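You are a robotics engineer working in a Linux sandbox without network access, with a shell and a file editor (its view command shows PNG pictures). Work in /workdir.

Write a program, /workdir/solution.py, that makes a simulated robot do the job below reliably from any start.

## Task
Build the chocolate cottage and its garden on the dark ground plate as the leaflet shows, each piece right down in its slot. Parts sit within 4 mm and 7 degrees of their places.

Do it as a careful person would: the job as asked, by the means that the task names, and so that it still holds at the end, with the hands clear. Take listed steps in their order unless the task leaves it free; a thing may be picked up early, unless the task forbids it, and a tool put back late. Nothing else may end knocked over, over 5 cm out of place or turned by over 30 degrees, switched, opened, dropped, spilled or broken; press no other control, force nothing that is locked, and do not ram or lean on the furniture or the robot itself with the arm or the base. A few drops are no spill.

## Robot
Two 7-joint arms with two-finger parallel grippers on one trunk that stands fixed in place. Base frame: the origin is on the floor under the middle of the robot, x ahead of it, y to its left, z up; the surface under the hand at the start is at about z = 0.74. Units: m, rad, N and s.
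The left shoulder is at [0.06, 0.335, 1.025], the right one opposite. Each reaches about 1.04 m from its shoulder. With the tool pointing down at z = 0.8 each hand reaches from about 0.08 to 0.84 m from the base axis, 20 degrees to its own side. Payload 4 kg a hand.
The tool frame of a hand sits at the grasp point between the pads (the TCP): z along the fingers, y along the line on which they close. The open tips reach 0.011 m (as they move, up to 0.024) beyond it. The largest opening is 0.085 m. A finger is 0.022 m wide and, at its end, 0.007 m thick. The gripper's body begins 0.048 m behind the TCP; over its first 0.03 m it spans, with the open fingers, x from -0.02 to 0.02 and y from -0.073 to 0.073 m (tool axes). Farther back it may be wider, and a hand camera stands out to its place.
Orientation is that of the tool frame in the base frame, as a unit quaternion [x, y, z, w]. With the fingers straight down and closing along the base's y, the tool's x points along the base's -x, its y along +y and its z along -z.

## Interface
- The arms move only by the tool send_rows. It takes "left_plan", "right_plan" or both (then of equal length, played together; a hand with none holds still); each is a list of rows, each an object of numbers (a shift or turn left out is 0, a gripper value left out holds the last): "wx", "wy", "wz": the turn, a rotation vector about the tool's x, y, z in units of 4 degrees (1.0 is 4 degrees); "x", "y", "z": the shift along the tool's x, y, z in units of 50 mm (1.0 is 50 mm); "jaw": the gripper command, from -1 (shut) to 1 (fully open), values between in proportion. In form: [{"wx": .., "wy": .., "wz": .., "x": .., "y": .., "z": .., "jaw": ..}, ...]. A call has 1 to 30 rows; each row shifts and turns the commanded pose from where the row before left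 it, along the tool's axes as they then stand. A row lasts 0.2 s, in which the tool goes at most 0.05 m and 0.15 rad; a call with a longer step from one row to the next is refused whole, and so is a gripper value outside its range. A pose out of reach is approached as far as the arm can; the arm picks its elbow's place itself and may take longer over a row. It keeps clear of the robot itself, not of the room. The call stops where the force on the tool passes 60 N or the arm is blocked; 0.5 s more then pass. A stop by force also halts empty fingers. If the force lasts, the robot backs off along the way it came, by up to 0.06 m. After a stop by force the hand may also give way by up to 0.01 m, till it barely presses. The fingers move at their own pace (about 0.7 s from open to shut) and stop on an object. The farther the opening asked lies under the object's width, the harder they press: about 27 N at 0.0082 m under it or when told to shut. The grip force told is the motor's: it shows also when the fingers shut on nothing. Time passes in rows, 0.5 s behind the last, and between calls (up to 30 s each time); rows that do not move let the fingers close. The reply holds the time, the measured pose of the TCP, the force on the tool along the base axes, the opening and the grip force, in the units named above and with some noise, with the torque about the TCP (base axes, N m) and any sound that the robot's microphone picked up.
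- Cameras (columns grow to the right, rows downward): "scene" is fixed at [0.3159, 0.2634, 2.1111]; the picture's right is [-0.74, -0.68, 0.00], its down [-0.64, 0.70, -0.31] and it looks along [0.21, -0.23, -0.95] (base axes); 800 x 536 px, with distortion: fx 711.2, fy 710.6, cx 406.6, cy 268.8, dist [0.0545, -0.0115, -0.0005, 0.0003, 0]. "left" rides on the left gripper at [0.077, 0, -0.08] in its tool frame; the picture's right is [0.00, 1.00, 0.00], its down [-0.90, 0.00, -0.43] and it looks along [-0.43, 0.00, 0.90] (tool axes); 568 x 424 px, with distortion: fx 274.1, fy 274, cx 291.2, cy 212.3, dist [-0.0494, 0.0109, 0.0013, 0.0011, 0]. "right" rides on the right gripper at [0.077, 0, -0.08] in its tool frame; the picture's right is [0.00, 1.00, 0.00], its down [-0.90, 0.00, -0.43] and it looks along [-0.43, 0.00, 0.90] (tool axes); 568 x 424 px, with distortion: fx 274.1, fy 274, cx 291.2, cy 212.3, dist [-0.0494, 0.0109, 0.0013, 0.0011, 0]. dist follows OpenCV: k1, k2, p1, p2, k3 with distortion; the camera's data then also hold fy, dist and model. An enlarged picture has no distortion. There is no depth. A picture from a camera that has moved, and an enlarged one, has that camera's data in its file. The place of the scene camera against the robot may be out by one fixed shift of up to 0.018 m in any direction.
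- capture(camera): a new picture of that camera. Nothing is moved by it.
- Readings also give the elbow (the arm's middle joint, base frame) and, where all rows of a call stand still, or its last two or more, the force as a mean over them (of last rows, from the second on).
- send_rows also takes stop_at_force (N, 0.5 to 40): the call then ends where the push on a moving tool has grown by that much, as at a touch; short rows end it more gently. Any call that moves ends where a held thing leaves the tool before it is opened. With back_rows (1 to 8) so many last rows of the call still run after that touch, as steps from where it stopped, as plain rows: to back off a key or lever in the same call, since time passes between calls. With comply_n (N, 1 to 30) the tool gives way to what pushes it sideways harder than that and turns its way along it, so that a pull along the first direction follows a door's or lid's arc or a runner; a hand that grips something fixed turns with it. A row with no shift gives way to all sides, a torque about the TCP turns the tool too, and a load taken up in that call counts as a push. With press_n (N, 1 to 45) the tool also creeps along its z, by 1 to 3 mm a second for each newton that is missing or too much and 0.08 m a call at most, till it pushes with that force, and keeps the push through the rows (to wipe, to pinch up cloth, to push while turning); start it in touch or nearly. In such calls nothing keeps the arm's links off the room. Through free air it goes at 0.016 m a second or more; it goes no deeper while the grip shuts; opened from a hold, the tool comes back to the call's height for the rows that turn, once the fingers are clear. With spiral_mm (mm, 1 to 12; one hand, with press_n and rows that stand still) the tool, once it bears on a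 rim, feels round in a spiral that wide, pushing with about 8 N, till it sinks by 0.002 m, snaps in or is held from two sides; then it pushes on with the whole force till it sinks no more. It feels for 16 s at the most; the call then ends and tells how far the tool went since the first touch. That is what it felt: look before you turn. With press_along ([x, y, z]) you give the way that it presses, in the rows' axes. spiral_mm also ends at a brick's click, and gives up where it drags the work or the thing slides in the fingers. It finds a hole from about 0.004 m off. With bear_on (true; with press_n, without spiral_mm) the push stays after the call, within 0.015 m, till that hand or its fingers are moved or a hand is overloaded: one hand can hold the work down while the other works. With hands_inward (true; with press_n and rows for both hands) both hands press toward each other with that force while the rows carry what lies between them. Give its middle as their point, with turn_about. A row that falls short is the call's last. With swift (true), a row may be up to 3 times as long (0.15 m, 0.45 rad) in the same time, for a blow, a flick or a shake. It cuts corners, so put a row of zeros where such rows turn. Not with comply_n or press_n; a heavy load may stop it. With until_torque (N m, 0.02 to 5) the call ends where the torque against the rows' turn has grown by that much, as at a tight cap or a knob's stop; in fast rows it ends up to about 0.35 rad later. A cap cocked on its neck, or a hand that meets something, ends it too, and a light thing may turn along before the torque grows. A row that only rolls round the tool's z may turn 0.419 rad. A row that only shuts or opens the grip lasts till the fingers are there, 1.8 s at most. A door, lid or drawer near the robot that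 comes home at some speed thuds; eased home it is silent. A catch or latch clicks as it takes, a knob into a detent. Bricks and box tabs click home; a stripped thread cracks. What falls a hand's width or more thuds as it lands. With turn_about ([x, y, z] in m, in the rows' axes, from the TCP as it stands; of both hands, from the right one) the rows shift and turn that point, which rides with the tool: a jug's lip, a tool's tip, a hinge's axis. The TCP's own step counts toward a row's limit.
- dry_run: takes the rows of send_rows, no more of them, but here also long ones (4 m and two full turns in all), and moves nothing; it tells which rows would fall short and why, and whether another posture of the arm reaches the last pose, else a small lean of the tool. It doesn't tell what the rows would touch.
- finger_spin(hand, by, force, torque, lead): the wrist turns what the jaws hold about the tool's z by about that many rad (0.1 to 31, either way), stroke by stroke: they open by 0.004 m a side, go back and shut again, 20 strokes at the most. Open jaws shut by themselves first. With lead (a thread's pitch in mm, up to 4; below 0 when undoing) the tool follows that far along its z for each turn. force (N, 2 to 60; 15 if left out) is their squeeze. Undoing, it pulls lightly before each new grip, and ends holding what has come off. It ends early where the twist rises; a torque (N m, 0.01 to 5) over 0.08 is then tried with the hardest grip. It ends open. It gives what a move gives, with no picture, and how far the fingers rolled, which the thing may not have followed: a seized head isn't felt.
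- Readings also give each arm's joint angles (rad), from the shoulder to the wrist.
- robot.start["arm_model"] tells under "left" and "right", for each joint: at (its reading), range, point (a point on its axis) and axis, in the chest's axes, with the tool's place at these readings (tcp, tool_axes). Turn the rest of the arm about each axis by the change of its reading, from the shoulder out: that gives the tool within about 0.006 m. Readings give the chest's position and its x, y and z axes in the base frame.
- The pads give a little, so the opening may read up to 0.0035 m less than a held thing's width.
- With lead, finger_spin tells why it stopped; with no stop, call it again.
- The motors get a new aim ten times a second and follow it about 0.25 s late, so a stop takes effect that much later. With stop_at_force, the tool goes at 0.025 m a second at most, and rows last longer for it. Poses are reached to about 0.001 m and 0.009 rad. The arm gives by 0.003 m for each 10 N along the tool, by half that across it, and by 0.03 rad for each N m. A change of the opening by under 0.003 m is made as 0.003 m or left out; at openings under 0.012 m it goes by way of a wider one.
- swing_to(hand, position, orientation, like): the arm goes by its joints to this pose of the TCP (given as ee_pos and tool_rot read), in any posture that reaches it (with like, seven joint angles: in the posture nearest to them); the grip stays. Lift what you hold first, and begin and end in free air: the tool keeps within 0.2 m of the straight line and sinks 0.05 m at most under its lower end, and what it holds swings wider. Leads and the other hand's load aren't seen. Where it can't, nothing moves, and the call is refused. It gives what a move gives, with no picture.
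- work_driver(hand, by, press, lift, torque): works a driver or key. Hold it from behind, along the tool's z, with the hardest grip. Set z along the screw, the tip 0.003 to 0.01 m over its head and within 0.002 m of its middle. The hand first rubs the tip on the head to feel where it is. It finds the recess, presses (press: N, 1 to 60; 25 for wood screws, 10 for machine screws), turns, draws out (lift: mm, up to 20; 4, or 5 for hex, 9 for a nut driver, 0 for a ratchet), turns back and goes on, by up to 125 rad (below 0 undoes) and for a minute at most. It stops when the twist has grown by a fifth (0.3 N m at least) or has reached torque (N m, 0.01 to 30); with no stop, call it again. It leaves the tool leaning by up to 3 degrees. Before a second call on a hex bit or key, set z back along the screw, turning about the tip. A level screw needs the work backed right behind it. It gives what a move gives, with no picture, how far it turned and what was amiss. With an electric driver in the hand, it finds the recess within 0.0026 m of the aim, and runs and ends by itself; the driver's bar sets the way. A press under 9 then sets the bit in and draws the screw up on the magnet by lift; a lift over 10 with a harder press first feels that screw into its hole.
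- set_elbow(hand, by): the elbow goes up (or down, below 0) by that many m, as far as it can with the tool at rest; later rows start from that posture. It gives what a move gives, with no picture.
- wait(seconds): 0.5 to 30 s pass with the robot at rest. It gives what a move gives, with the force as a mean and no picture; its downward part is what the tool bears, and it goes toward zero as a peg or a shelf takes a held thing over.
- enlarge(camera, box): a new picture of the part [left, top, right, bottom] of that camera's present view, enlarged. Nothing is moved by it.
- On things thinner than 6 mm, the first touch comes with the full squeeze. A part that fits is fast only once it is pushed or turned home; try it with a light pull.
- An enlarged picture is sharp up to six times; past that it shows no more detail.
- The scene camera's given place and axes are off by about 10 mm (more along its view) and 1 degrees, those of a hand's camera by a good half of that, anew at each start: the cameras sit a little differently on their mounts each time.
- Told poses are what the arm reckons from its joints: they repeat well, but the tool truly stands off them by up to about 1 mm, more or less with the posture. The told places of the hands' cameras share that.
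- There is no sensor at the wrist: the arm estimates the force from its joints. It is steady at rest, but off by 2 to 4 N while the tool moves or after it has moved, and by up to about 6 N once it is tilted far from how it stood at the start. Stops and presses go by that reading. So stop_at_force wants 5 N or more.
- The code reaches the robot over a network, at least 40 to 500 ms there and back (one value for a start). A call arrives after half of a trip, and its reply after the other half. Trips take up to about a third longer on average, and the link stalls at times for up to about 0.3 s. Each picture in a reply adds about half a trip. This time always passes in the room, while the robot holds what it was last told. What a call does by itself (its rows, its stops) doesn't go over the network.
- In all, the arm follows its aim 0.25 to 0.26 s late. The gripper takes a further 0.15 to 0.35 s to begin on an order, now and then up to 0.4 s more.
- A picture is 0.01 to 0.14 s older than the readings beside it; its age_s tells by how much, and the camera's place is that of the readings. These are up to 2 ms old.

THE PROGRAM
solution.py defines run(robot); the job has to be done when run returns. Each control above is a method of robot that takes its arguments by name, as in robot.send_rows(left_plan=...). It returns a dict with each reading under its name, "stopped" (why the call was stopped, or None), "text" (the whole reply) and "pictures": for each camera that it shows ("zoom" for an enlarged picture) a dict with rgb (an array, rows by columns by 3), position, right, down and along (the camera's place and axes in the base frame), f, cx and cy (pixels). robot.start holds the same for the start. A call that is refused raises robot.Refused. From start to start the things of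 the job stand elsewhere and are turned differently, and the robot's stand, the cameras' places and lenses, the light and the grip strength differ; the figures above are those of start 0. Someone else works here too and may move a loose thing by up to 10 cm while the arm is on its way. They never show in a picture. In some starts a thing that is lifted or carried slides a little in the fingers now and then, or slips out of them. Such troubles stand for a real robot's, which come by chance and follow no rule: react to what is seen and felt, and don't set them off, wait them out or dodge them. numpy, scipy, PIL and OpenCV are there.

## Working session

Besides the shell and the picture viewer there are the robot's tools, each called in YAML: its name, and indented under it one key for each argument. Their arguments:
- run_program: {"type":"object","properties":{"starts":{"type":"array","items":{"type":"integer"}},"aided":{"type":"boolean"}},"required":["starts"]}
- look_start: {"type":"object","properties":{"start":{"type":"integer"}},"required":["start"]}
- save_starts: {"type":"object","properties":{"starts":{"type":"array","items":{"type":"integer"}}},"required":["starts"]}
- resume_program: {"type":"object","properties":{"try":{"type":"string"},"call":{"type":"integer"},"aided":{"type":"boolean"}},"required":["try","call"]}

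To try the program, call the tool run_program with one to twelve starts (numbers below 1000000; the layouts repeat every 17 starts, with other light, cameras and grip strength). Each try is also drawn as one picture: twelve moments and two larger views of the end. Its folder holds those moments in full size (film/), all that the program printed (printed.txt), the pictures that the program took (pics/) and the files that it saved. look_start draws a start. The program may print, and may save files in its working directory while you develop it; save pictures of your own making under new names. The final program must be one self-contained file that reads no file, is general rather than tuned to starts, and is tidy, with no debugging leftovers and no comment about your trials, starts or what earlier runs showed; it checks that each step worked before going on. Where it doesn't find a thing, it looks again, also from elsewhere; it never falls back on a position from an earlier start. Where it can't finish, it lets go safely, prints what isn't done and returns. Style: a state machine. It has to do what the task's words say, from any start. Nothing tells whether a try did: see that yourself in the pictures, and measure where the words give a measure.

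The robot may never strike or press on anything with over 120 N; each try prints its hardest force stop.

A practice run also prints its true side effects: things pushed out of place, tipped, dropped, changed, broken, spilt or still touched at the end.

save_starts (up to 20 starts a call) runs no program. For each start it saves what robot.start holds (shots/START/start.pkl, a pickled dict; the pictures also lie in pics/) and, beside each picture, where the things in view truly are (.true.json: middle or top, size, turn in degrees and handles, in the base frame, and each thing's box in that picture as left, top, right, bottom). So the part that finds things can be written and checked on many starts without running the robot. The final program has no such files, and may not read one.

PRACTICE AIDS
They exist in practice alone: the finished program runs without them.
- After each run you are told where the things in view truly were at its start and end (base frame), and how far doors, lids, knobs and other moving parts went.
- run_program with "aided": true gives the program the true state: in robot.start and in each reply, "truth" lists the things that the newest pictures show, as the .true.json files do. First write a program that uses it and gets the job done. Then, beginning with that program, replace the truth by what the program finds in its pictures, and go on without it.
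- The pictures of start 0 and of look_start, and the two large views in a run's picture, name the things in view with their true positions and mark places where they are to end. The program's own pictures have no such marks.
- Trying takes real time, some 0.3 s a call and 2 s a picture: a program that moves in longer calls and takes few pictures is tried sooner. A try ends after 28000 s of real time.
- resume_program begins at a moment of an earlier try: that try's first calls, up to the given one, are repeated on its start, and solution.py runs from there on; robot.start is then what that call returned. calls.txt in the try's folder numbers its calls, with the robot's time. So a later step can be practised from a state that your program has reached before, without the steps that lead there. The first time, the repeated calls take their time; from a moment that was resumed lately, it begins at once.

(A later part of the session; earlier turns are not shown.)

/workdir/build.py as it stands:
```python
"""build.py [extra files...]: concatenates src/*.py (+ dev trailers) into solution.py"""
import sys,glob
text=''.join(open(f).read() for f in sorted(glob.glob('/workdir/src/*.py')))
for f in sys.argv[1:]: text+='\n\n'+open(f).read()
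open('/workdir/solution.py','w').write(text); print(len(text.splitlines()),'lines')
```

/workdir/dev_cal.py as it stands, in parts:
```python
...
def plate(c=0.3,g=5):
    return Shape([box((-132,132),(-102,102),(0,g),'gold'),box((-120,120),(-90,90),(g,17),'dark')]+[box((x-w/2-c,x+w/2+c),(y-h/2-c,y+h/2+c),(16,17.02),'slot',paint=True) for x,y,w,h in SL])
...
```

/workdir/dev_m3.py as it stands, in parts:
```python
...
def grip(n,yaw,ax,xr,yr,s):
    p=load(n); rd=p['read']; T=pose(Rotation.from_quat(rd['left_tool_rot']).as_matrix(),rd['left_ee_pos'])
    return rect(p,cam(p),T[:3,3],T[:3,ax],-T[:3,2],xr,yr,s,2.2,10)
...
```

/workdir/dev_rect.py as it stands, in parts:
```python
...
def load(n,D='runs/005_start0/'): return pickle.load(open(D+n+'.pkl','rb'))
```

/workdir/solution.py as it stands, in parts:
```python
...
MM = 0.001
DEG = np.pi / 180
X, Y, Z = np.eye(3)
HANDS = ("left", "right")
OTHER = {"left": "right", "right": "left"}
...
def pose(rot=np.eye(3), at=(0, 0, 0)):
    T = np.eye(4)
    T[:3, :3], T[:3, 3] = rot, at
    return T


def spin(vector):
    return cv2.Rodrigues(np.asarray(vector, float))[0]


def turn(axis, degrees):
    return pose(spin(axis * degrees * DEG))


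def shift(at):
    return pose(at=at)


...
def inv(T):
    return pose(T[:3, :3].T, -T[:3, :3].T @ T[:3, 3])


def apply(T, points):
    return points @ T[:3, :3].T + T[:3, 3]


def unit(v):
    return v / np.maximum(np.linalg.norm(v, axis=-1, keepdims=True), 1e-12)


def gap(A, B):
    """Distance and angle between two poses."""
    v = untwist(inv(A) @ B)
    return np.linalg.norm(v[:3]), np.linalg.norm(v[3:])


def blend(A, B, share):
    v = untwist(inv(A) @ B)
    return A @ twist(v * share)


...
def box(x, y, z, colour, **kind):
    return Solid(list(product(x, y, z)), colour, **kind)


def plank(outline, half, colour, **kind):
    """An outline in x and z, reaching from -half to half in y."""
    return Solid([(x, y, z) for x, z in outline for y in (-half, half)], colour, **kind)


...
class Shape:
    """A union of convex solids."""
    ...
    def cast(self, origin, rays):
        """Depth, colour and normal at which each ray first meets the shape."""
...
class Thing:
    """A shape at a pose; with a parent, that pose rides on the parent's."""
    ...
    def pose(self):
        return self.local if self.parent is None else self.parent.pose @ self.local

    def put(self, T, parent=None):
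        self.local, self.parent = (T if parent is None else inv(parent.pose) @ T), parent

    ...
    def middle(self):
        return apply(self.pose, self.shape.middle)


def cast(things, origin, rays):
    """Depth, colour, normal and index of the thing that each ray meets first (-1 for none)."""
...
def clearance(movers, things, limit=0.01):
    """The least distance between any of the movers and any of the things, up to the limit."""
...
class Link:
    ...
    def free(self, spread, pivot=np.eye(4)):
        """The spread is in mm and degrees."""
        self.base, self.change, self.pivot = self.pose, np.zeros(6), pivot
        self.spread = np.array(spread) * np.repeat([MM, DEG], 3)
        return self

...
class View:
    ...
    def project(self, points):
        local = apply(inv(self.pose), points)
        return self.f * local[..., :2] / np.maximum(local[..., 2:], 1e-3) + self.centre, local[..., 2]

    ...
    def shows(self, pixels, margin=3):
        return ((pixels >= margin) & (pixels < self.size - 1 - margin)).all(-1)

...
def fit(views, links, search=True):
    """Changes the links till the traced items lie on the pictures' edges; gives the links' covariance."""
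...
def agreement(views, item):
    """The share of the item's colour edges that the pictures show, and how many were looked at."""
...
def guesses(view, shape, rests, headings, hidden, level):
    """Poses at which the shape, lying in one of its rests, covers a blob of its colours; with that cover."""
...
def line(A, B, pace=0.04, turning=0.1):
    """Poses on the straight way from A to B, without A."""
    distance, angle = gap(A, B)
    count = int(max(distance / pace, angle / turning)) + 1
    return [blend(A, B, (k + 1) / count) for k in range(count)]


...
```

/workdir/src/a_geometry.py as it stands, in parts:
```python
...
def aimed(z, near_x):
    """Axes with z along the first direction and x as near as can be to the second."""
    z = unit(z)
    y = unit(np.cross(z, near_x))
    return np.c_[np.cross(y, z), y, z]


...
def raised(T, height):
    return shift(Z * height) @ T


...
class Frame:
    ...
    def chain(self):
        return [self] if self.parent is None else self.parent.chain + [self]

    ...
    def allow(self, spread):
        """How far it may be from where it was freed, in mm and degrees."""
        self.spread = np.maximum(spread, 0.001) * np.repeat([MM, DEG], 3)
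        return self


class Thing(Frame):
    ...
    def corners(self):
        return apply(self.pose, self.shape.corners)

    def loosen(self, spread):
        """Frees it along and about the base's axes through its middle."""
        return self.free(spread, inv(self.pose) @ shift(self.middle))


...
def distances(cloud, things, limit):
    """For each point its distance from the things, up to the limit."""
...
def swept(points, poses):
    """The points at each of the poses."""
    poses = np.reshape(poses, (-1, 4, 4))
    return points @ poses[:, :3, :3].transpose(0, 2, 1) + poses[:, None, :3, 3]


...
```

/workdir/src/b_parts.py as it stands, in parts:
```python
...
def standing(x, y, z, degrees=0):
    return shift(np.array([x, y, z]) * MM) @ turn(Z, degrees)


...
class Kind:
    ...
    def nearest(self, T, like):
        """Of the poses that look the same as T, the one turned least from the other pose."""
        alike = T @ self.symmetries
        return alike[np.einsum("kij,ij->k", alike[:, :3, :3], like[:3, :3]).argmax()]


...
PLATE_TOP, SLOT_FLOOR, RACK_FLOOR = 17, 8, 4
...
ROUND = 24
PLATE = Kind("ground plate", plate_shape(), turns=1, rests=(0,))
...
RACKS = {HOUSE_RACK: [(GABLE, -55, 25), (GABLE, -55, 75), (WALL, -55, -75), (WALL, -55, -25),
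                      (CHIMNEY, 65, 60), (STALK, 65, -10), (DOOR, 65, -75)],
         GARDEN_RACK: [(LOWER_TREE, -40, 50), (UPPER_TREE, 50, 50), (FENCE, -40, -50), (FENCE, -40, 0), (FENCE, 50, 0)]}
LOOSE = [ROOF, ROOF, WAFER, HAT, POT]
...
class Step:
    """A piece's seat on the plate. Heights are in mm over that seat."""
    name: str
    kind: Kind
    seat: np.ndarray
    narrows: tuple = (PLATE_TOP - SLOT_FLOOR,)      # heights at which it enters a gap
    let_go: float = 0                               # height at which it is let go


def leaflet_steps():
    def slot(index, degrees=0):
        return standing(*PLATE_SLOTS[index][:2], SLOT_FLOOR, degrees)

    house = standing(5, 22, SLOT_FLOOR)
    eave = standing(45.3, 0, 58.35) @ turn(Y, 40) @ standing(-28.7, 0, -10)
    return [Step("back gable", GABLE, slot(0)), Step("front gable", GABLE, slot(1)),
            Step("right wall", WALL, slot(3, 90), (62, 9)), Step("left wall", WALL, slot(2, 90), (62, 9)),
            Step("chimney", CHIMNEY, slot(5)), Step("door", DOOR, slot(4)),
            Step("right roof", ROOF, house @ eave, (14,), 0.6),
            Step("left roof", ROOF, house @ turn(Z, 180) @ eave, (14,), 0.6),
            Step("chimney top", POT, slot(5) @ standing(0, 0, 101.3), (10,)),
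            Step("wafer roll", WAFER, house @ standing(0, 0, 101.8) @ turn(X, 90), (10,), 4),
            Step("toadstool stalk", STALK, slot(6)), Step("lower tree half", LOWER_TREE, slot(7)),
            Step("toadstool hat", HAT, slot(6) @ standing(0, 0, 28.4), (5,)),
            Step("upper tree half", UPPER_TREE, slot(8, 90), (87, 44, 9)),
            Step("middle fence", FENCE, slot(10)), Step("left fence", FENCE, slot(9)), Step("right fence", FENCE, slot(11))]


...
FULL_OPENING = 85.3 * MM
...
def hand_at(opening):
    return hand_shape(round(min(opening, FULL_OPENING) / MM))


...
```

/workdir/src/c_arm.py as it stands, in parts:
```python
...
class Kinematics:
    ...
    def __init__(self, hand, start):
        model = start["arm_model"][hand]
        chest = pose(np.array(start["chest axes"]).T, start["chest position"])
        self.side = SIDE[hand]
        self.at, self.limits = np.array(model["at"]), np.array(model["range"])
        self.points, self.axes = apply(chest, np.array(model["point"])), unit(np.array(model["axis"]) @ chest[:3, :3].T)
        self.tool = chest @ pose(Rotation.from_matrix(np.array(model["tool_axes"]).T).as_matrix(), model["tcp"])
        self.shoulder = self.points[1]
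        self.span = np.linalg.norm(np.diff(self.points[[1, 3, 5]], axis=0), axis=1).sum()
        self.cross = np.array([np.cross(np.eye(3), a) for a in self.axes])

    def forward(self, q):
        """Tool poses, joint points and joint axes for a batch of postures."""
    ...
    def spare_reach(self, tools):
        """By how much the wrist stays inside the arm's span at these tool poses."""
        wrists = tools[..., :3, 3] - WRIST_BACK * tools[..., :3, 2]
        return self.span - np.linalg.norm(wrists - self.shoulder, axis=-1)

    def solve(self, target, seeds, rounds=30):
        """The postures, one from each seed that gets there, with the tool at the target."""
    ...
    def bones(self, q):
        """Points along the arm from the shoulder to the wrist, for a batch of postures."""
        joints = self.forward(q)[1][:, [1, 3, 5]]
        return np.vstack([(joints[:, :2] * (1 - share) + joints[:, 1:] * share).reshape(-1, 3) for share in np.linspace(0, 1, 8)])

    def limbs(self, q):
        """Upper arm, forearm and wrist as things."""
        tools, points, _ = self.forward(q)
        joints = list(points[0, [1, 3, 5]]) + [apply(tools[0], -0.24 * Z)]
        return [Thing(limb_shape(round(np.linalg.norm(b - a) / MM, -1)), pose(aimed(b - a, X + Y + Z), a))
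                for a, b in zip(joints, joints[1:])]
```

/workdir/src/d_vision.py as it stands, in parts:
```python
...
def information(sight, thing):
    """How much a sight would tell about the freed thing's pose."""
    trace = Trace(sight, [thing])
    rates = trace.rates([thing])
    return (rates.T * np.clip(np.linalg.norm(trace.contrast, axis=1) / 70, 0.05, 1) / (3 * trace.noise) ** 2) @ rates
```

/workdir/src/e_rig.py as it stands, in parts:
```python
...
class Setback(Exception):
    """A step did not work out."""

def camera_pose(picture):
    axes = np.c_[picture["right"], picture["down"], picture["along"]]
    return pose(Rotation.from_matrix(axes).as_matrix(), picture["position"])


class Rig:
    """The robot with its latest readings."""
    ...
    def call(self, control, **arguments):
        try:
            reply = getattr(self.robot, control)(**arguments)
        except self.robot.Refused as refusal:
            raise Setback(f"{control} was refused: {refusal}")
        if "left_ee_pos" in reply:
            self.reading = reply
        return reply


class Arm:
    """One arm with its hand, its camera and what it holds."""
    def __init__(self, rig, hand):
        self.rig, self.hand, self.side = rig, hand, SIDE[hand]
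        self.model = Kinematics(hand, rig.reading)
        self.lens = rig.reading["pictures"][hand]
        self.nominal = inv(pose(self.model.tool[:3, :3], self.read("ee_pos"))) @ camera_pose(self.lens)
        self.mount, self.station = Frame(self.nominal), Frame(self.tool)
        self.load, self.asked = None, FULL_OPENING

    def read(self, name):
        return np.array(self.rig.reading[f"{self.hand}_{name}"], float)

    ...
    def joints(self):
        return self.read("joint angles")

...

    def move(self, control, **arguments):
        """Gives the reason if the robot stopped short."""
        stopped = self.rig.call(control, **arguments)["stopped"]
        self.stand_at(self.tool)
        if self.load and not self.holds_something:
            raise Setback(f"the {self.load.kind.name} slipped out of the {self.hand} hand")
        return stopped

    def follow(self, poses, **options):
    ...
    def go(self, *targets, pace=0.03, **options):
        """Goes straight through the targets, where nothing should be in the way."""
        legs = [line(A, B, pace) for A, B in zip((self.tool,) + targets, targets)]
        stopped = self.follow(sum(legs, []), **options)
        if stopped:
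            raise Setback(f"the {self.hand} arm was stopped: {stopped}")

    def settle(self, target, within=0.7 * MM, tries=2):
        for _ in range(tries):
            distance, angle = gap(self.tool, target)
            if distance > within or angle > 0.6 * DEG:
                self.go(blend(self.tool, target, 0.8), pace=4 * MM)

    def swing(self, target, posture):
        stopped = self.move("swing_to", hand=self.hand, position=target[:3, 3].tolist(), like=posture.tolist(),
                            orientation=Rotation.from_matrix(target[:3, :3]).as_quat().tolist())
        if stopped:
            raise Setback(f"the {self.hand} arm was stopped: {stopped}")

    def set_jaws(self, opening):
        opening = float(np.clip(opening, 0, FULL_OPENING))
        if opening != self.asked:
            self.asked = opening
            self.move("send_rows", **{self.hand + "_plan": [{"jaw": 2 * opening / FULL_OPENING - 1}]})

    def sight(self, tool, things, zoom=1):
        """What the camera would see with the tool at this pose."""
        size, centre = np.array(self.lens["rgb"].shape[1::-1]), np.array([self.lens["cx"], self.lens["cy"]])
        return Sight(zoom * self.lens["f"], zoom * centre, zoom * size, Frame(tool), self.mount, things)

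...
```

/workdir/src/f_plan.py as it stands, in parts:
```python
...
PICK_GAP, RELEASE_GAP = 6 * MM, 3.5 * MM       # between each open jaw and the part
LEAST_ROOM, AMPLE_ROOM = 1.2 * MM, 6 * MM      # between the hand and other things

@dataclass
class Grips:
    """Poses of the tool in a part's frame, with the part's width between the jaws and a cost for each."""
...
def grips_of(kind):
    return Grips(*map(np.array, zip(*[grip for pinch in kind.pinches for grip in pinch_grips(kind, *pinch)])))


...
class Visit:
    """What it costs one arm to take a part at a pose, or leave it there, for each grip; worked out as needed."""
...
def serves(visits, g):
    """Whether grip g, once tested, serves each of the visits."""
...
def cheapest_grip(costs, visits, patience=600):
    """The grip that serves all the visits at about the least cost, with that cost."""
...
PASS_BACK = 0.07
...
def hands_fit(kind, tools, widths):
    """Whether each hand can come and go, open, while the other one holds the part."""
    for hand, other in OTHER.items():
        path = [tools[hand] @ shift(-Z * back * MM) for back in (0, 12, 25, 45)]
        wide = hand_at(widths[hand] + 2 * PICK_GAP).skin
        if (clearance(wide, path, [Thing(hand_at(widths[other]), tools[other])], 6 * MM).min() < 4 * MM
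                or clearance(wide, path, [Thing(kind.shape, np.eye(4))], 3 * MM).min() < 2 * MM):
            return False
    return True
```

```bash
cd /workdir && python3 - <<'E'
p='/workdir/src/f_plan.py'; s=open(p).read()
a=s.index("@dataclass\nclass Pass")
s=s[:a]+'''PASS_BACK = 0.07        # how far from its grip a hand waits in a hand-over


def hands_fit(kind, grips, widths):
    """Whether each hand can come and go, open, while the other one holds the part."""
    for hand, other in OTHER.items():
        path = [grips[hand] @ shift(-Z * back * MM) for back in (0, 12, 25, 45)]
        wide = hand_at(widths[hand] + 2 * PICK_GAP).skin
        if (clearance(wide, path, [Thing(hand_at(widths[other]), grips[other])], 6 * MM).min() < 4 * MM
                or clearance(wide, path, [Thing(kind.shape, np.eye(4))], 3 * MM).min() < 2 * MM):
            return False
    return True


@dataclass
class Meeting:
    """The part's pose in a hand-over, and for each arm its postures while it waits and while it grips."""
    part: np.ndarray
    postures: dict


def meeting(grips, widths, arms, floor):
    """Where both hands, with these grips on the part, are at ease above the floor."""
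    left, right = grips["left"], grips["right"]
    apart = unit(left[:3, 2] - right[:3, 2])
    between = pose(aimed(apart, left[:3, 2] + right[:3, 2] + 0.01 * left[:3, 0]), (left[:3, 3] + right[:3, 3]) / 2)
    for height, ahead, dip in product((0.07, 0.13), (0.56, 0.5), (60, 30, 90, 0, 120, -30, 180)):
        part = pose(aimed(-Y, spin(Y * dip * DEG) @ X), (ahead, 0, floor + height)) @ inv(between)
        postures = {}
        for hand, arm in arms.items():
            path = [part @ grips[hand] @ shift(-PASS_BACK * Z), part @ grips[hand]]
            if arm.model.spare_reach(path[1]) > 0.04 and swept(hand_at(widths[hand]).corners, path)[..., 2].min() > floor:
                postures.update({hand: track for strain, track in arm.model.postures(path)[:1] if strain < 1.2})
        if len(postures) == 2:
            return Meeting(part, postures)
    return None


def cheapest_pass(arms, giver, given, give_visits, taking, floor, patience=500):
    """The cheapest way to hand the part over so that the other hand can make its visit: cost, both grips, meeting."""
    taken, taker = taking.grips, OTHER[giver]

    def costs():
        return given.costs + sum(visit.best for visit in give_visits), taken.costs + taking.best

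    rows, columns = (np.nonzero(np.isfinite(v))[0] for v in costs())
    rows, columns = (np.random.default_rng(0).permutation(v)[:1500] for v in (rows, columns))
    pairs = 1 + given.tools[rows, :3, 2] @ taken.tools[columns, :3, 2].T
    pairs = np.where(pairs < 1.55, 0.8 * np.maximum(pairs - 0.7, 0), np.inf)
    for depth, apart in ((15, 30), (-10, 48), (-60, 95)):
        here, there = (apply(T, Z * depth * MM) for T in (given.tools[rows], taken.tools[columns]))
        pairs[cdist(here, there) < apart * MM] = np.inf
    for _ in range(patience if pairs.size else 0):
        giving, taking_costs = costs()
        totals = pairs + giving[rows, None] + taking_costs[columns]
        i, j = np.unravel_index(totals.argmin(), totals.shape)
        g, t = rows[i], columns[j]
        if not np.isfinite(totals[i, j]):
            break
        tested = all(visit.way(g) for visit in give_visits) and taking.way(t)
        if not (serves(give_visits, g) and serves([taking], t) and tested):
            continue
        grips, widths = {giver: given.tools[g], taker: taken.tools[t]}, {giver: given.widths[g], taker: taken.widths[t]}
        place = hands_fit(taking.kind, grips, widths) and meeting(grips, widths, arms, floor)
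        if place:
            return totals[i, j], g, t, place
        alike = [np.abs(T - T[k]).max((1, 2)) < 3.5 * MM for T, k in ((given.tools[rows], i), (taken.tools[columns], j))]
        pairs[np.ix_(*alike)] = np.inf
    return np.inf, None, None, None
'''
open(p,'w').write(s)
E
cat > src/g_route.py <<'E'


# ---------------------------------------------------------------- ways through the air

class Router:
    """Ways for one arm that keep clear of the things and the other arm; swings keep above a floor as well."""

    LEDGES = ((0, 0), (0, 0.05), (0.05, 0.05), (0.02, 0.13), (0.11, 0.11))      # higher, and nearer to the shoulder

    def __init__(self, arm, other, things, floor):
        self.model, self.outline, self.floor = arm.model, arm.outline, floor
        self.other = other.body
        self.things = things + self.other

    def line_is_clear(self, A, B):
        room = clearance(self.outline, [A] + line(A, B, 0.015, 0.08), self.things, 12 * MM)
        return room.min() > min(room[0], room[-1], 11 * MM) - MM

    def arms_are_apart(self, postures, tools):
        return (distances(self.model.bones(postures), self.other, 0.08).min() > 0.07
                and clearance(self.outline, tools, self.other, 0.03).min() > 0.02)

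    def swing_is_clear(self, a, b):
        postures = np.linspace(a, b, 3 + int(np.abs(b - a).max() / 0.07))
        tools = self.model.forward(postures)[0]
        places, cloud = tools[:, :3, 3], swept(self.outline, tools)
        sinks = min(places[0, 2], places[-1, 2]) - places[:, 2].min()
        strays = cdist(places, np.linspace(places[0], places[-1], 20)).min(1).max()
        bulges = cloud[..., 0].max() - max(cloud[[0, -1], :, 0].max(), 0.8)
        return (sinks < 0.04 and strays < 0.17 and bulges < 0.025 and cloud[..., 2].min() > self.floor - 0.008
                and cloud[..., 0].min() > 0.17 and self.arms_are_apart(postures, tools))

    def ledges(self, tool, posture):
        """Poses, with postures, in a straight line from this one, at which a swing may begin or end."""
        lack = max(self.floor - apply(tool, self.outline)[:, 2].min(), 0)
        homeward, found = unit((self.model.shoulder - tool[:3, 3]) * (1, 1, 0)), []
        for higher, nearer in self.LEDGES:
            ledge = shift(Z * (lack + higher) + homeward * nearer) @ tool
            if not lack + higher + nearer:
                found.append((tool, posture))
            elif self.model.spare_reach(ledge) > 0.012 and self.line_is_clear(tool, ledge):
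                found += [(ledge, q) for q in self.model.solve(ledge, posture)]
        return found

    def rest(self, wrist):
        """The posture in which the arm is out of the way, with this angle of its last joint."""
        return np.r_[self.model.resting[:6], np.clip(wrist, -2.4, 2.4)]

    def route(self, tool, posture, goal, last, detour=False):
        """Legs of (pose, posture to swing to or None for a straight line); None where there is no way."""
        if np.abs(last - posture).max() < 0.35 and self.line_is_clear(tool, goal):
            if distances(self.model.bones(last), self.other, 0.08).min() > 0.07:
                return [(goal, None)]
        pairs = sorted(product(self.ledges(tool, posture), self.ledges(goal, last)),
                       key=lambda pair: gap(tool, pair[0][0])[0] + gap(goal, pair[1][0])[0])
        for by_rest in (True,) if detour else (False, True):
            for (out, a), (back, b) in pairs:
                stops = [a] + [self.rest((a[6] + b[6]) / 2)] * by_rest + [b]
                if all(self.swing_is_clear(*ends) for ends in zip(stops, stops[1:])):
                    swings = [(self.model.forward(q)[0][0], q) for q in stops[1:-1]] + [(back, b)]
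                    return [(out, None)] * (out is not tool) + swings + [(goal, None)] * (back is not goal)
        return None


def lookout(arm, focus, distance, elevation, azimuth, roll=0):
    """The tool pose from which the camera looks at the focus; the azimuth counts from the robot to the arm's side."""
    toward = turn(Z, -arm.side * azimuth) @ turn(Y, elevation) @ shift(-distance * X) @ pose(np.c_[Y, Z, X])
    return shift(focus) @ toward @ turn(Z, roll) @ inv(arm.mount.local)
E
cat > src/h_cell.py <<'E'


# ---------------------------------------------------------------- the work cell

TABLE_HEIGHT = 0.74
HEADROOM = 0.14         # nothing on the table stands higher, but for the leaflet at its back
TABLE = Shape([box((400, 1300), (-800, 800), (-40, 0), "table", exact=False)])
BACKDROP = Shape([plank([(0, 0), (160, 340), (400, 340), (400, 0)], 800, "table", exact=False)])
MOUNT_DOUBT, STATION_DOUBT = (6, 6, 6, 0.6, 0.6, 0.6), (0.8, 0.8, 0.8, 0.15, 0.15, 0.15)
SURE = 0.7              # the share of a thing's edges that a picture has to show


def halo(shape, T, margin):
    """Corners of a box round the shape at this pose."""
    return apply(T, shape.frame + np.sign(shape.frame - shape.middle) * margin)


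class Cell:
    """The two arms and what is known of the things on the table."""

    def __init__(self, robot):
        self.rig = Rig(robot)
        self.arms = {hand: Arm(self.rig, hand) for hand in HANDS}
        self.table = Thing(TABLE, shift(Z * TABLE_HEIGHT))
        self.missing = [Thing(kind.shape, np.eye(4), kind=kind) for kind in [PLATE, *RACKS, *LOOSE]]
        self.plate, self.fallen, self.doubt = self.missing[0], set(), MOUNT_DOUBT
        self.inventory = self.missing + [Thing(kind.shape, standing(x, y, RACK_FLOOR), root, kind)
                                         for root in self.missing for kind, x, y in RACKS.get(root.kind, ())]

    @property
    def things(self):
        """All that stands on the table at a known place."""
        return [t for t in self.inventory if t.chain[0] in self.inventory and t.chain[0] not in self.missing]

    @property
    def level(self):
        return self.table.pose[2, 3]

    @property
    def floor(self):
        return self.level + HEADROOM

    def family(self, root):
        return [thing for thing in self.inventory if root in thing.chain]

    def other(self, arm):
        return self.arms[OTHER[arm.hand]]

    def ground(self, spot):
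        """The height of the table, plate or rack at this spot."""
        bases = [thing for thing in self.things if not thing.kind.pinches and spot is not None]
        return self.floor - min(cast(bases, np.r_[spot[:2], self.floor], -Z[None])[0][0], HEADROOM) if bases else self.level

    def backdrop(self, root):
        """A leaning wall right behind a thing, where the leaflet may stand."""
        return Thing(BACKDROP, shift((root.corners[:, 0].max() + 0.025, 0, self.level)))

    def lose(self, thing, fallen=False):
        thing.put(thing.pose)
        self.missing.append(thing)
        self.fallen |= {thing} if fallen else set()

    # ------------------------------------------------------------ moving

    def router(self, arm):
        return Router(arm, self.other(arm), self.things + [self.table], self.floor)

    def reach(self, arm, goal, posture):
        """Takes the tool to the goal if there is a way."""
        detour, departed = False, False
        for _ in range(4):
            legs = self.router(arm).route(arm.tool, arm.joints, goal, posture, detour)
            if legs is None:
                break
            if legs[0][1] is None and len(legs) > 1 and not departed:
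                arm.go(legs[0][0])
                departed = True
                continue
            try:
                for target, q in legs:
                    arm.go(target) if q is None else arm.swing(target, q)
                return True
            except Refusal:
                detour = True
        return False

    def travel(self, arm, goal, posture):
        """Takes the tool to the goal; the other arm makes way if it has to."""
        if not self.reach(arm, goal, posture):
            self.park(self.other(arm))
            if not self.reach(arm, goal, posture):
                raise Setback(f"the {arm.hand} arm finds no free way")

    def park(self, arm):
        posture = self.router(arm).rest(arm.joints[6])
        return np.abs(posture - arm.joints).max() < 0.2 or self.reach(arm, arm.model.forward(posture)[0][0], posture)

    def easiest(self, arm, tool):
        """The posture for a tool pose that is least awkward and least far, with its cost."""
        options = [(strain + 0.2 * np.abs(track[0] - arm.joints).max(), track[0]) for strain, track in arm.model.postures([tool])]
        return min(options, key=lambda option: option[0], default=(np.inf, None))

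    def face(self, arm, focus, distance, elevation, azimuth, roll=0):
        """Points the arm's camera at the focus, about as asked; false if it can't."""
        for lower in (0, 10, 20):
            tool = lookout(arm, focus, distance, elevation - lower, azimuth, roll)
            if arm.model.spare_reach(tool) > 0.025 and apply(tool, arm.outline)[:, 2].min() > self.floor:
                posture = self.easiest(arm, tool)[1]
                if posture is not None and (self.reach(arm, tool, posture)
                                            or self.park(self.other(arm)) and self.reach(arm, tool, posture)):
                    return True
        return False

    def watch(self, holder, part, path):
        """Brings the free hand to where its camera tells most about the load at this pose, clear of the holder's path."""
        arm, ghost = self.other(holder), Thing(holder.load.shape, part)
        ghost.loosen((1, 1, 1, 1, 1, 1))
        tool = part @ inv(holder.load.local)
        wrist = [Thing(limb.shape, tool @ inv(holder.tool) @ limb.pose) for limb in holder.model.limbs(holder.joints)[1:]]
        things = self.things + [Thing(hand_at(holder.opening), tool)] + wrist
        busy = [Thing(hand_at(holder.opening + 2 * RELEASE_GAP), T) for T in path] + wrist + holder.body
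        known = information(holder.sight(tool, things, 2), ghost) + np.diag((4 * ghost.spread) ** -2.0)
        levers = [np.c_[np.eye(3), np.cross(corner - ghost.middle, np.eye(3))] for corner in apply(part, ghost.shape.frame)]
        round_ = np.diag([0, 0, 0, 0, 0, 1e6 * (holder.load.kind.turns == ROUND)])
        outline, options = arm.outline, []
        spots = [lookout(arm, ghost.middle, *angles) for angles in product((0.23, 0.3), (30, 44, 60), range(-60, 121, 20))]
        for spot in [arm.tool] + spots:
            sight = arm.sight(spot, things + [Thing(hand_at(arm.opening), spot)], 2)
            if (arm.model.spare_reach(spot) > 0.03 and apply(spot, outline)[:, 2].min() > self.floor - 0.005
                    and sight.shows(sight.project(halo(ghost.shape, part, 0.03))[0]).all()
                    and clearance(outline, spot, busy + [self.backdrop(self.plate)], 0.04)[0] > 0.03):
                covariance = np.linalg.inv(known + round_ + information(sight, ghost))
                doubt = np.sqrt(max(np.trace(lever @ covariance @ lever.T) for lever in levers))
                options.append((doubt / (0.3 * MM) + 0.3 * bool(gap(spot, arm.tool)[0] > MM), spot))
        options = sorted(options, key=lambda option: option[0])[:12]
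        options = [(cost + extra / 2, spot, q) for cost, spot in options for extra, q in [self.easiest(arm, spot)] if q is not None]
        for _, spot, posture in sorted(options, key=lambda option: option[0]):
            staying = gap(spot, arm.tool)[0] < MM
            if distances(arm.model.bones(arm.joints if staying else posture), busy, 0.09).min() > 0.08:
                if staying or self.reach(arm, spot, posture):
                    return
        raise Setback(f"the {arm.hand} hand finds no place to watch from")

    # ------------------------------------------------------------ looking

    def look(self, arm, around=None):
        view = arm.view(self.things + [part for each in self.arms.values() for part in each.body], around)
        view.station.free(self.doubt, arm.mount.local)
        return view

    def register(self, views, root, spread, without=None):
        """Finds a thing that stands on the table anew, near its known place; gives the share of its edges seen."""
        family = [thing for thing in self.family(root) if thing is not without]
        fit(views, [root.loosen((spread, spread, 0, 0, 0, spread * 0.9))], family, rounds=0)
        for view in views:
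            fit([view], [view.station], family, rounds=0)
        fit(views, [root] + [view.station for view in views], family, searches=0)
        share, count = agreement(views, family)
        return share * min(count / 20, 1)

    def identify(self, arm, view, root):
        """Places a missing thing if the view shows it and a close look bears that out."""
        family, fallen = self.family(root), root in self.fallen
        for poses in guesses(view, root.kind, root.kind.rests[:None if fallen else 1], self.ground)[:3]:
            if not view.shows(view.project(apply(poses[0], root.shape.corners))[0]).all():
                continue
            close, verdicts = self.look(arm, halo(root.shape, poses[0], 0.02)), []
            for T in poses:
                root.put(T)
                close.station.change = np.zeros(6)
                fit([close], [root.loosen((6, 6, 0, 0, 0, 7)), close.station], family, searches=2)
                share, count = agreement([close], family)
                verdicts.append((share * min(count / 30, 1), root.pose))
            share, T = max(verdicts, key=lambda verdict: verdict[0])
            if share > SURE:
                root.put(T)
                self.missing.remove(root)
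                view.things += family
                return

    def search(self, wanted):
        """Looks from one place after another till the wanted things are found."""
        last = [t.middle[:2] for t in wanted if t.middle[2] > self.level - 0.1] or [(0.7, 0)] * (self.plate in wanted)
        places = [(y >= 0, x, y, 65, 20) for x, y in last[:1]] + [(y < 0, x, y, 55, 50) for x, y in last[:1]]
        places += [(left, x, y if left else -y, elevation, azimuth) for x, y, elevation, azimuth in (
            (0.7, 0.33, 65, 0), (0.8, 0.15, 55, 40), (0.8, 0.48, 55, -20), (0.6, 0.1, 75, 60), (0.6, 0.5, 75, -30),
            (0.88, 0.3, 50, 10)) for left in (True, False)]
        for left, x, y, elevation, azimuth in places:
            arm = self.arms["left" if left else "right"]
            if not arm.load:
                arm.set_jaws(FULL_OPENING)
            if self.face(arm, np.array([x, y, self.level]), 0.36, elevation, azimuth):
                view = self.look(arm)
                for root in [thing for thing in wanted if thing in self.missing]:
                    self.identify(arm, view, root)
            if not set(wanted) & set(self.missing):
                return
        raise Setback("not found: " + ", ".join(thing.kind.name for thing in wanted if thing in self.missing))

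    def calibrate(self):
        """Finds how the hands' cameras sit, and the table's height, from views of the plate."""
        views = []
        for arm in self.arms.values():
            before = len(views)
            for angles in ((62, 10, 0), (42, 75, 0), (42, -25, 0), (60, 35, 100 * arm.side)):
                if self.face(arm, self.plate.middle, 0.29, *angles):
                    view = self.look(arm)
                    fit([view], [view.station.allow((8, 8, 8, 1, 1, 1))], [self.plate], searches=2)
                    views += [view] * (agreement([view], [self.plate])[0] > SURE)
            if len(views) - before < 3:
                self.lose(self.plate)
                raise Setback(f"the {arm.hand} camera does not show the plate where it was")
            self.park(arm)
        frames = [arm.mount.free(MOUNT_DOUBT) for arm in self.arms.values()] + [self.plate.loosen((10, 10, 3, 0, 0, 2))]
        fit(views, frames + [view.station.allow((0.5, 0.5, 0.5, 0.08, 0.08, 0.08)) for view in views], [self.plate], 0, 3)
        self.table.put(shift(Z * self.plate.pose[2, 3]))
        self.doubt = STATION_DOUBT

    # ------------------------------------------------------------ planning

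    def visit(self, arm, piece, grips, seat=None, least=LEAST_ROOM):
        """The arm's visit to the piece where it stands or, given one, to its seat."""
        part, root = (piece.pose, piece.chain[0]) if seat is None else (seat, self.plate)
        others = [thing for thing in self.things if thing is not piece]
        around = [thing for thing in others if np.linalg.norm(thing.middle - part[:3, 3]) < 0.14] + [root]
        rise = max(t.corners[:, 2].max() for t in around) + 0.02 - apply(part, piece.shape.corners)[:, 2].min()
        gap_, rise = (PICK_GAP, max(rise, 0.07)) if seat is None else (RELEASE_GAP, max(rise, 0.04))
        return Visit(arm, piece.kind, grips, part, others + [self.table, self.backdrop(root)], gap_, rise, least)

    def plan(self, piece, seat):
        """The cheapest plan that takes the piece to the seat from where it stands or is held; None if there is none."""
        grips, plans = grips_of(piece.kind), []
        placing = {hand: self.visit(arm, piece, grips, seat) for hand, arm in self.arms.items()}
        holders = [arm for arm in self.arms.values() if arm.load is piece]
        if holders:
            arm, = holders
            held = Grips(inv(piece.local)[None], np.array([arm.width]), np.zeros(1))
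            starts = [(arm, held, [], self.visit(arm, piece, held, seat, least=0))]
        else:
            starts = [(arm, grips, [self.visit(arm, piece, grips)], placing[hand]) for hand, arm in self.arms.items()]
        for arm, given, picking, own in starts:
            cost, g = cheapest_grip(given.costs, picking + [own])
            if g is not None:
                plans.append(Plan(cost, piece, arm, picking[0].way(g) if picking else None, None, arm, own.way(g)))
        for arm, given, picking, _ in starts if min((plan.cost for plan in plans), default=np.inf) > PASS_COST + 1 else ():
            taking = placing[OTHER[arm.hand]]
            cost, g, t, place = cheapest_pass(self.arms, arm.hand, given, picking, taking, self.floor)
            if place:
                plans.append(Plan(cost + PASS_COST, piece, arm, picking[0].way(g) if picking else None,
                                  place, self.other(arm), taking.way(t)))
        return min(plans, key=lambda plan: plan.cost, default=None)


PASS_COST = 2.2


@dataclass
class Plan:
    """Which hand takes a piece and how, where it hands it over if it has to, and how it is set down."""
    cost: float
    piece: Thing
    picker: Arm
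    pick: Way
    meeting: Meeting
    placer: Arm
    place: Way
E
cat > src/i_job.py <<'E'


# ---------------------------------------------------------------- the job

GATE = 2.5 * MM                 # a piece is lined up this far over a gap that it has to enter
IN_LINE, HOME = 0.4 * MM, 1.2 * MM
NUDGES = np.array([(0, 0), (0, 0), (0, 0), (0, 1), (0, -1), (1, 0), (-1, 0), (1, 1), (-1, -1), (1, -1), (-1, 1)]) * 0.8 * MM
SETBACKS_A_STEP = 6


class State(Enum):
    SURVEY = auto()
    CHOOSE = auto()
    LOCATE = auto()
    PICK = auto()
    HAND_OVER = auto()
    CARRY = auto()
    ALIGN = auto()
    INSERT = auto()
    RELEASE = auto()
    CHECK = auto()
    INSPECT = auto()
    RECOVER = auto()
    GIVE_UP = auto()
    DONE = auto()


class Job:
    """The state machine: each state is the method of its name, and gives the next state."""

    def __init__(self, robot):
        self.cell = Cell(robot)
        self.steps, self.placed = leaflet_steps(), {}
        self.state, self.setbacks = State.SURVEY, 0
        self.plan, self.narrows, self.pecks = None, [], 0

    def run(self):
        while self.state is not State.DONE:
            try:
                self.state = getattr(self, self.state.name.lower())()
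            except Setback as setback:
                print(f"Setback in {self.state.name}: {setback}")
                self.setbacks += 1
                self.state = State.RECOVER if self.setbacks <= SETBACKS_A_STEP else State.GIVE_UP

    @property
    def todo(self):
        return [step for step in self.steps if step not in self.placed]

    @property
    def step(self):
        return self.todo[0]

    @property
    def seat(self):
        """Where the piece of this step is let go."""
        return raised(self.cell.plate.pose @ self.step.seat, self.step.let_go * MM)

    # ------------------------------------------------------------ finding and choosing

    def survey(self):
        cell = self.cell
        if cell.doubt is MOUNT_DOUBT:
            cell.search([cell.plate])
            cell.calibrate()
        cell.search(list(cell.missing))
        return State.CHOOSE

    def choose(self):
        cell = self.cell
        if cell.missing:
            return State.SURVEY
        if not self.todo:
            return State.INSPECT
        held = [arm.load for arm in cell.arms.values() if arm.load]
        spare = [thing for thing in cell.things if thing.kind is self.step.kind and thing not in self.placed.values()]
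        astray = [thing for thing in spare if thing in cell.fallen]
        plans = []
        for piece in held or astray or sorted(spare, key=lambda thing: thing.middle[0]):
            plans += [plan for plan in [cell.plan(piece, self.seat)] if plan]
            if plans and plans[-1].cost < 2:
                break
        if not plans:
            raise Setback(f"no grip takes the {self.step.name} to its place")
        self.plan = min(plans, key=lambda plan: plan.cost)
        return State.LOCATE if self.plan.pick else State.HAND_OVER if self.plan.meeting else State.CARRY

    def locate(self):
        """Looks at the piece from right above its grip."""
        cell, piece, arm, way = self.cell, self.plan.piece, self.plan.picker, self.plan.pick
        tool, root = way.tool(piece.kind, piece.pose), piece.chain[0]
        hover = raised(tool @ shift(-0.045 * Z), way.rise)
        if arm.model.spare_reach(hover) < 0.012:
            hover = raised(tool @ shift(-way.back * Z), way.rise)
        arm.set_jaws(FULL_OPENING)
        if not cell.router(arm).arms_are_apart(way.posture, [tool, raised(tool, way.rise), hover]):
            cell.park(cell.other(arm))
        cell.travel(arm, hover, way.posture)
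        view = cell.look(arm, halo(piece.shape, piece.pose, 0.02 if root is piece else 0.05))
        if cell.register([view], root, 4) < SURE:
            cell.lose(root)
            raise Setback(f"the {root.kind.name} is not where it was")
        if root is not piece and agreement([view], [piece])[0] < 0.5:
            cell.lose(piece, fallen=True)
            raise Setback(f"the {piece.kind.name} is not where it was")
        distance, angle = gap(tool, way.tool(piece.kind, piece.pose))
        return State.PICK if distance < 8 * MM and angle < 6 * DEG else State.CHOOSE

    # ------------------------------------------------------------ taking

    def pick(self):
        piece, arm, way = self.plan.piece, self.plan.picker, self.plan.pick
        tool = way.tool(piece.kind, piece.pose)
        off = tool @ shift(-way.back * Z)
        arm.set_jaws(way.width + 2 * PICK_GAP)
        arm.go(raised(off, way.rise))
        arm.go(raised(off, 0.012 * (not way.back)), tool, pace=4 * MM, stop_at_force=10)
        arm.settle(tool)
        arm.grip(piece, way)
        arm.go(raised(arm.tool, 0.014), pace=5 * MM)
        arm.go(raised(tool, way.rise))
        return State.HAND_OVER if self.plan.meeting else State.CARRY

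    def hand_over(self):
        cell, plan = self.cell, self.plan
        piece, giver, taker, way, meet = plan.piece, plan.picker, plan.placer, plan.place, plan.meeting
        taker.set_jaws(FULL_OPENING)
        cell.travel(giver, meet.part @ inv(piece.local), meet.postures[giver.hand][-1])
        if not cell.reach(taker, meet.part @ way.grip @ shift(-PASS_BACK * Z), meet.postures[taker.hand][0]):
            raise Setback("the hands find no way to meet")
        views = [cell.look(arm, halo(piece.shape, piece.pose, 0.02)) for arm in (giver, taker)]
        self.find_in_hand(views, [view.station for view in views], [], wide=True)
        tool = taker.told(piece.pose @ way.grip)
        if not hands_fit(piece.kind, {giver.hand: inv(piece.local), taker.hand: way.grip},
                         {giver.hand: giver.width, taker.hand: way.width}, least=MM):
            return State.CHOOSE
        taker.set_jaws(way.width + 2 * PICK_GAP)
        taker.go(tool @ shift(-0.045 * Z))
        taker.go(tool, pace=4 * MM, stop_at_force=10)
        taker.settle(tool)
        taker.grip(piece, way)
        giver.let_go(PICK_GAP)
        giver.go(giver.tool @ shift(-PASS_BACK * Z), pace=0.015)
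        plan.picker, plan.pick, plan.meeting = taker, None, None
        return State.CARRY

    def find_in_hand(self, views, frames, others, wide):
        """Finds the held piece's pose in the hand, together with the frames that place the other things."""
        piece = self.plan.piece
        before = piece.local
        for spread in [(1.5, 0.7, 1.5, 0.7, 2, 0.7)] * (not wide) + [(3, 1, 3, 1.5, 4, 1.5), (8, 1.5, 8, 3, 12, 3)]:
            piece.base, piece.change = before, np.zeros(6)
            fit(views, [piece.free(spread, inv(before))], [piece], searches=1 + (spread[0] > 2), rounds=0)
            fit(views, frames + [piece], others + [piece], searches=0)
            if agreement(views, [piece])[0] > SURE:
                return
        piece.base, piece.change = before, np.zeros(6)
        raise Setback(f"the {piece.kind.name} is not seen in the hand")

    # ------------------------------------------------------------ placing

    def carry(self):
        cell, piece, arm, way = self.cell, self.plan.piece, self.plan.placer, self.plan.place
        part = piece.kind.nearest(self.seat, way.part)
        tool = part @ inv(piece.local)
        cell.travel(arm, raised(tool, way.rise), way.posture)
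        self.narrows, self.pecks = [height * MM for height in self.step.narrows], 0
        cell.other(arm).set_jaws(FULL_OPENING)
        path = [tool, raised(tool, way.rise / 2), raised(tool @ shift(-way.back * Z), way.rise)]
        cell.watch(arm, raised(part, self.narrows[-1] + GATE), path)
        self.measure(wide=True)
        actual = piece.kind.nearest(self.seat, piece.pose) @ inv(piece.local)
        room = clearance(hand_at(way.width + 2 * RELEASE_GAP).skin, actual, cell.things, 2 * MM)[0]
        fits = room > -0.5 * MM and arm.model.spare_reach(actual) > 0.004 and gap(actual, tool)[0] < 0.025
        return State.ALIGN if fits else State.CHOOSE

    def measure(self, wide=False):
        """Finds the plate and the held piece with both cameras."""
        cell, piece, arm = self.cell, self.plan.piece, self.plan.placer
        around = np.vstack([halo(piece.shape, piece.pose, 0.015), halo(piece.shape, self.seat, 0.04)])
        views = [cell.look(each, around) for each in (arm, cell.other(arm))]
        if cell.register(views, cell.plate, 4 if wide else 1.5) < SURE - 0.1:
            cell.lose(cell.plate)
            raise Setback("the plate is not where it was")
        self.find_in_hand(views, [cell.plate] + [view.station for view in views], cell.family(cell.plate), wide)

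    def offset(self):
        """The seat that the held piece is meant for, its height over it, and how far its lower edge strays from it."""
        piece = self.plan.piece
        seat = piece.kind.nearest(self.cell.plate.pose @ self.step.seat, piece.pose)
        if piece.kind.turns == ROUND:
            seat = pose(aimed(Z, piece.pose[:3, 0]), seat[:3, 3])
        seat = shift(np.r_[NUDGES[self.pecks], 0] @ self.cell.plate.pose[:3, :3].T) @ seat
        errors = piece.corners - apply(seat, piece.shape.corners)
        heights = apply(seat, piece.shape.corners)[:, 2] - seat[2, 3]
        stray = np.linalg.norm(errors[:, :2], axis=1) / (1 + np.maximum(heights - self.narrows[0], 0) / 0.03)
        return seat, errors[:, 2].mean(), stray.max()

    def align(self):
        """Lines the piece up over the next gap."""
        piece, arm, gate = self.plan.piece, self.plan.placer, self.narrows[0] + GATE
        for attempt in range(6):
            seat, height, stray = self.offset()
            if abs(height - gate) < 1.5 * MM and stray < (IN_LINE + 0.15 * MM * attempt) * self.step.leeway:
                return State.INSERT
            level = blend(piece.pose, raised(seat, height), 1 if stray > 2 * MM else 0.7)
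            target = arm.told(raised(level, gate - height) @ inv(piece.local))
            if height > gate + 6 * MM:
                arm.go(raised(target, height - gate), pace=5 * MM)
                arm.go(target, pace=4 * MM, stop_at_force=10)
                arm.settle(target)
            else:
                arm.go(*[raised(arm.tool, gate - height)] * (height < gate - MM), target, pace=3 * MM)
            self.measure()
        raise Setback(f"the {self.step.name} does not come in line")

    def insert(self):
        """Lowers the piece through the gap; where it stands on the rim, it is lined up anew."""
        arm, narrow = self.plan.placer, self.narrows[0]
        goal = self.narrows[1] + GATE if len(self.narrows) > 1 else self.step.let_go * MM
        for force in (7, 12):
            drop = self.offset()[1] - (goal or -1.5 * MM)
            arm.follow(line(arm.tool, raised(arm.tool, -drop), 2 * MM), stop_at_force=force)
            self.measure()
            height = self.offset()[1]
            if height < goal + HOME:
                self.narrows, self.pecks = self.narrows[1:], 0
                return State.ALIGN if self.narrows else State.RELEASE
            if narrow - 2.5 * MM < height < narrow + MM:
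                break
        self.pecks += 1
        if self.pecks == len(NUDGES):
            raise Setback(f"the {self.step.name} does not go in")
        return State.ALIGN

    def release(self):
        piece, arm, way = self.plan.piece, self.plan.placer, self.plan.place
        piece.put(raised(piece.pose, -self.step.let_go * MM), self.cell.plate)
        arm.let_go(RELEASE_GAP)
        off = arm.tool @ shift(-way.back * Z)
        arm.go(*[off] * bool(way.back), raised(off, 0.03), pace=6 * MM)
        arm.go(raised(off, way.rise))
        return State.CHECK

    def check(self):
        cell, piece, arm, step = self.cell, self.plan.piece, self.plan.placer, self.step
        arm.set_jaws(FULL_OPENING)
        views = [cell.look(each, halo(piece.shape, piece.pose, 0.04)) for each in (arm, cell.other(arm))]
        cell.register(views, cell.plate, 2, without=piece)
        self.placed[step] = piece
        self.verify(views, step)
        print(f"The {step.name} is in its place.")
        cell.fallen.discard(piece)
        self.setbacks = 0
        return State.CHOOSE

    def verify(self, views, step):
        """Finds a placed piece anew; if it is off its seat, its step is to be done again."""
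        cell, piece = self.cell, self.placed[step]
        before = piece.pose
        for spread in ((1.5, 1.5, 1, 2, 2, 1.5), (5, 5, 4, 8, 8, 6)):
            piece.put(before, cell.plate)
            fit(views, [piece.loosen(spread)], [piece], searches=2)
            if agreement(views, [piece])[0] > SURE - 0.1:
                break
        else:
            cell.lose(self.placed.pop(step), fallen=True)
            raise Setback(f"the {step.name} is not on the plate")
        seat = piece.kind.nearest(cell.plate.pose @ step.seat, piece.pose)
        error, angle = piece.middle - apply(seat, piece.shape.middle), gap(seat, piece.pose)[1]
        if np.linalg.norm(error) > 3 * MM or error[2] > 2 * MM or angle > 5 * DEG:
            cell.fallen.add(self.placed.pop(step))
            raise Setback(f"the {step.name} is {np.linalg.norm(error) / MM:.1f} mm and {angle / DEG:.1f} degrees off")

    # ------------------------------------------------------------ ending

    def inspect(self):
        for arm in self.cell.arms.values():
            self.cell.park(arm)
        print("The cottage and its garden are built.")
        return State.DONE

    def recover(self):
        """Notes what was lost, and takes the hands up from the table."""
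        cell = self.cell
        for arm in cell.arms.values():
            if arm.load and not arm.holds_something:
                cell.lose(arm.load, fallen=True)
                arm.load = None
            lack = cell.floor - 0.03 - apply(arm.tool, arm.outline)[:, 2].min()
            if lack > 0:
                arm.go(raised(arm.tool, lack), pace=0.01)
        return State.CHOOSE

    def give_up(self):
        print("Not done: " + ", ".join(step.name for step in self.todo))
        return State.DONE


def run(robot):
    Job(robot).run()
E
python3 - <<'E'
p='/workdir/src/e_rig.py'; s=open(p).read()
s=s.replace('''

def camera_pose''','''

class Refusal(Setback):
    """The robot refused a call."""


def camera_pose''').replace('raise Setback(f"{control} was refused','raise Refusal(f"{control} was refused')
s=s.replace("self.load, self.asked = None, FULL_OPENING","self.load, self.width, self.asked = None, 0, FULL_OPENING")
s=s.replace('''    def move(self, control''','''    def told(self, tool):
        """The pose to ask for, so that the tool comes to this one as the last fit has it."""
        return self.station.base @ inv(self.station.local) @ tool

    def move(self, control''')
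s=s.replace('''    def sight(self, tool''','''    def grip(self, piece, way):
        self.set_jaws(way.width - piece.kind.squeeze)
        if not self.holds_something or self.opening > way.width + 2.5 * MM:
            found = self.opening
            self.set_jaws(way.width + 2 * PICK_GAP)
            raise Setback(f"the jaws closed to {found / MM:.1f} mm on the {piece.kind.name}")
        piece.put(self.station.pose @ inv(way.grip), self.station)
        self.load, self.width = piece, way.width

    def let_go(self, gap_):
        self.load = None
        self.set_jaws(self.width + 2 * gap_)

    def sight(self, tool''')
open(p,'w').write(s)
p='/workdir/src/f_plan.py'; s=open(p).read()
s=s.replace("def hands_fit(kind, grips, widths):","def hands_fit(kind, grips, widths, least=4 * MM):").replace("6 * MM).min() < 4 * MM","6 * MM).min() < least").replace("3 * MM).min() < 2 * MM):","3 * MM).min() < least / 2):")
open(p,'w').write(s)
p='/workdir/src/c_arm.py'; s=open(p).read()
s=s.replace('''for a in self.axes])
''','''for a in self.axes])
        self.resting = self.postures([pose(np.diag([-1.0, 1, -1]), (0.4, 0.4 * self.side, 1.02))])[0][1][0]
''')
open(p,'w').write(s)
p='/workdir/src/b_parts.py'; s=open(p).read()
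s=s.replace('''is let go
''','''is let go
    leeway: float = 1                               # how much wider than a slot that gap is
''')
s=s.replace("(14,), 0.6)","(14,), 0.6, 2)").replace("101.3), (10,))","101.3), (10,), 0, 2)").replace("28.4), (5,))","28.4), (5,), 0, 2)").replace("(10,), 4)","(10,), 4, 2)")
open(p,'w').write(s)
E
python3 build.py && python3 -c "
import solution" && python3 -m pyflakes solution.py 2>&1 | head
```

```text
1888 lines
python3.13: No module named pyflakes
```

```bash
cd /workdir && ls runs/006_start0/pics | head -12 | tr '\n' ' '; ls runs/006_start0/pics | wc -l; head -c 900 runs/006_start0/calls.txt; df -h /workdir | tail -1; du -sh runs; cat runs/006_start0/pics/$(ls runs/006_start0/pics | grep json | sed -n 5p) | head -c 400
```

```text
000_left.json 000_left.png 000_right.json 000_right.png 000_scene.json 000_scene.png 027_left.json 027_left.png 028_zoom.json 028_zoom.png 029_zoom.json 029_zoom.png 54
1 5.3 s swing_to
2 6.4 s wait
3 8.3 s send_rows
4 10.0 s send_rows
5 10.8 s send_rows
6 11.7 s send_rows
7 12.6 s send_rows
8 13.4 s send_rows
9 15.1 s send_rows
10 16.6 s send_rows
11 18.2 s send_rows
12 19.6 s send_rows
13 21.6 s send_rows
14 35.8 s swing_to
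15 36.9 s wait
16 39.0 s send_rows
17 39.9 s send_rows
18 41.5 s send_rows
19 42.3 s send_rows
20 43.2 s send_rows
21 43.4 s capture
22 43.6 s enlarge
23 43.9 s enlarge
24 46.6 s send_rows
25 47.9 s wait
26 48.1 s enlarge
27 49.5 s send_rows
28 50.5 s send_rows
29 51.3 s send_rows
30 52.2 s send_rows
31 53.1 s send_rows
32 53.9 s send_rows
33 56.1 s send_rows
34 57.3 s wait
35 57.4 s enlarge
36 59.0 s send_rows
37 59.9 s send_rows
38 60.7 s send_rows
39 61.6 s send_rows
40 62.5 s send_rows
41 63.4 s send_rows
42 65.5 s send_rows
43 66.6 s wait
44 66.8 s enlarge
45 68.4 s send_rows
46 69.2 s send_rows
47 70.1 s send_rows
48 71.0 s s/dev/vda        252G  1.7G   80G   3% /
265M	runs
{"position": [0.6435, 0.1014, 0.9361], "right": [1.0, -0.0011, 0.0035], "down": [-0.0034, -0.6361, 0.7716], "along": [0.0015, -0.7716, -0.6361], "f": 809.0, "cx": 284.1, "cy": 173.5, "age_s": 0.044}
```

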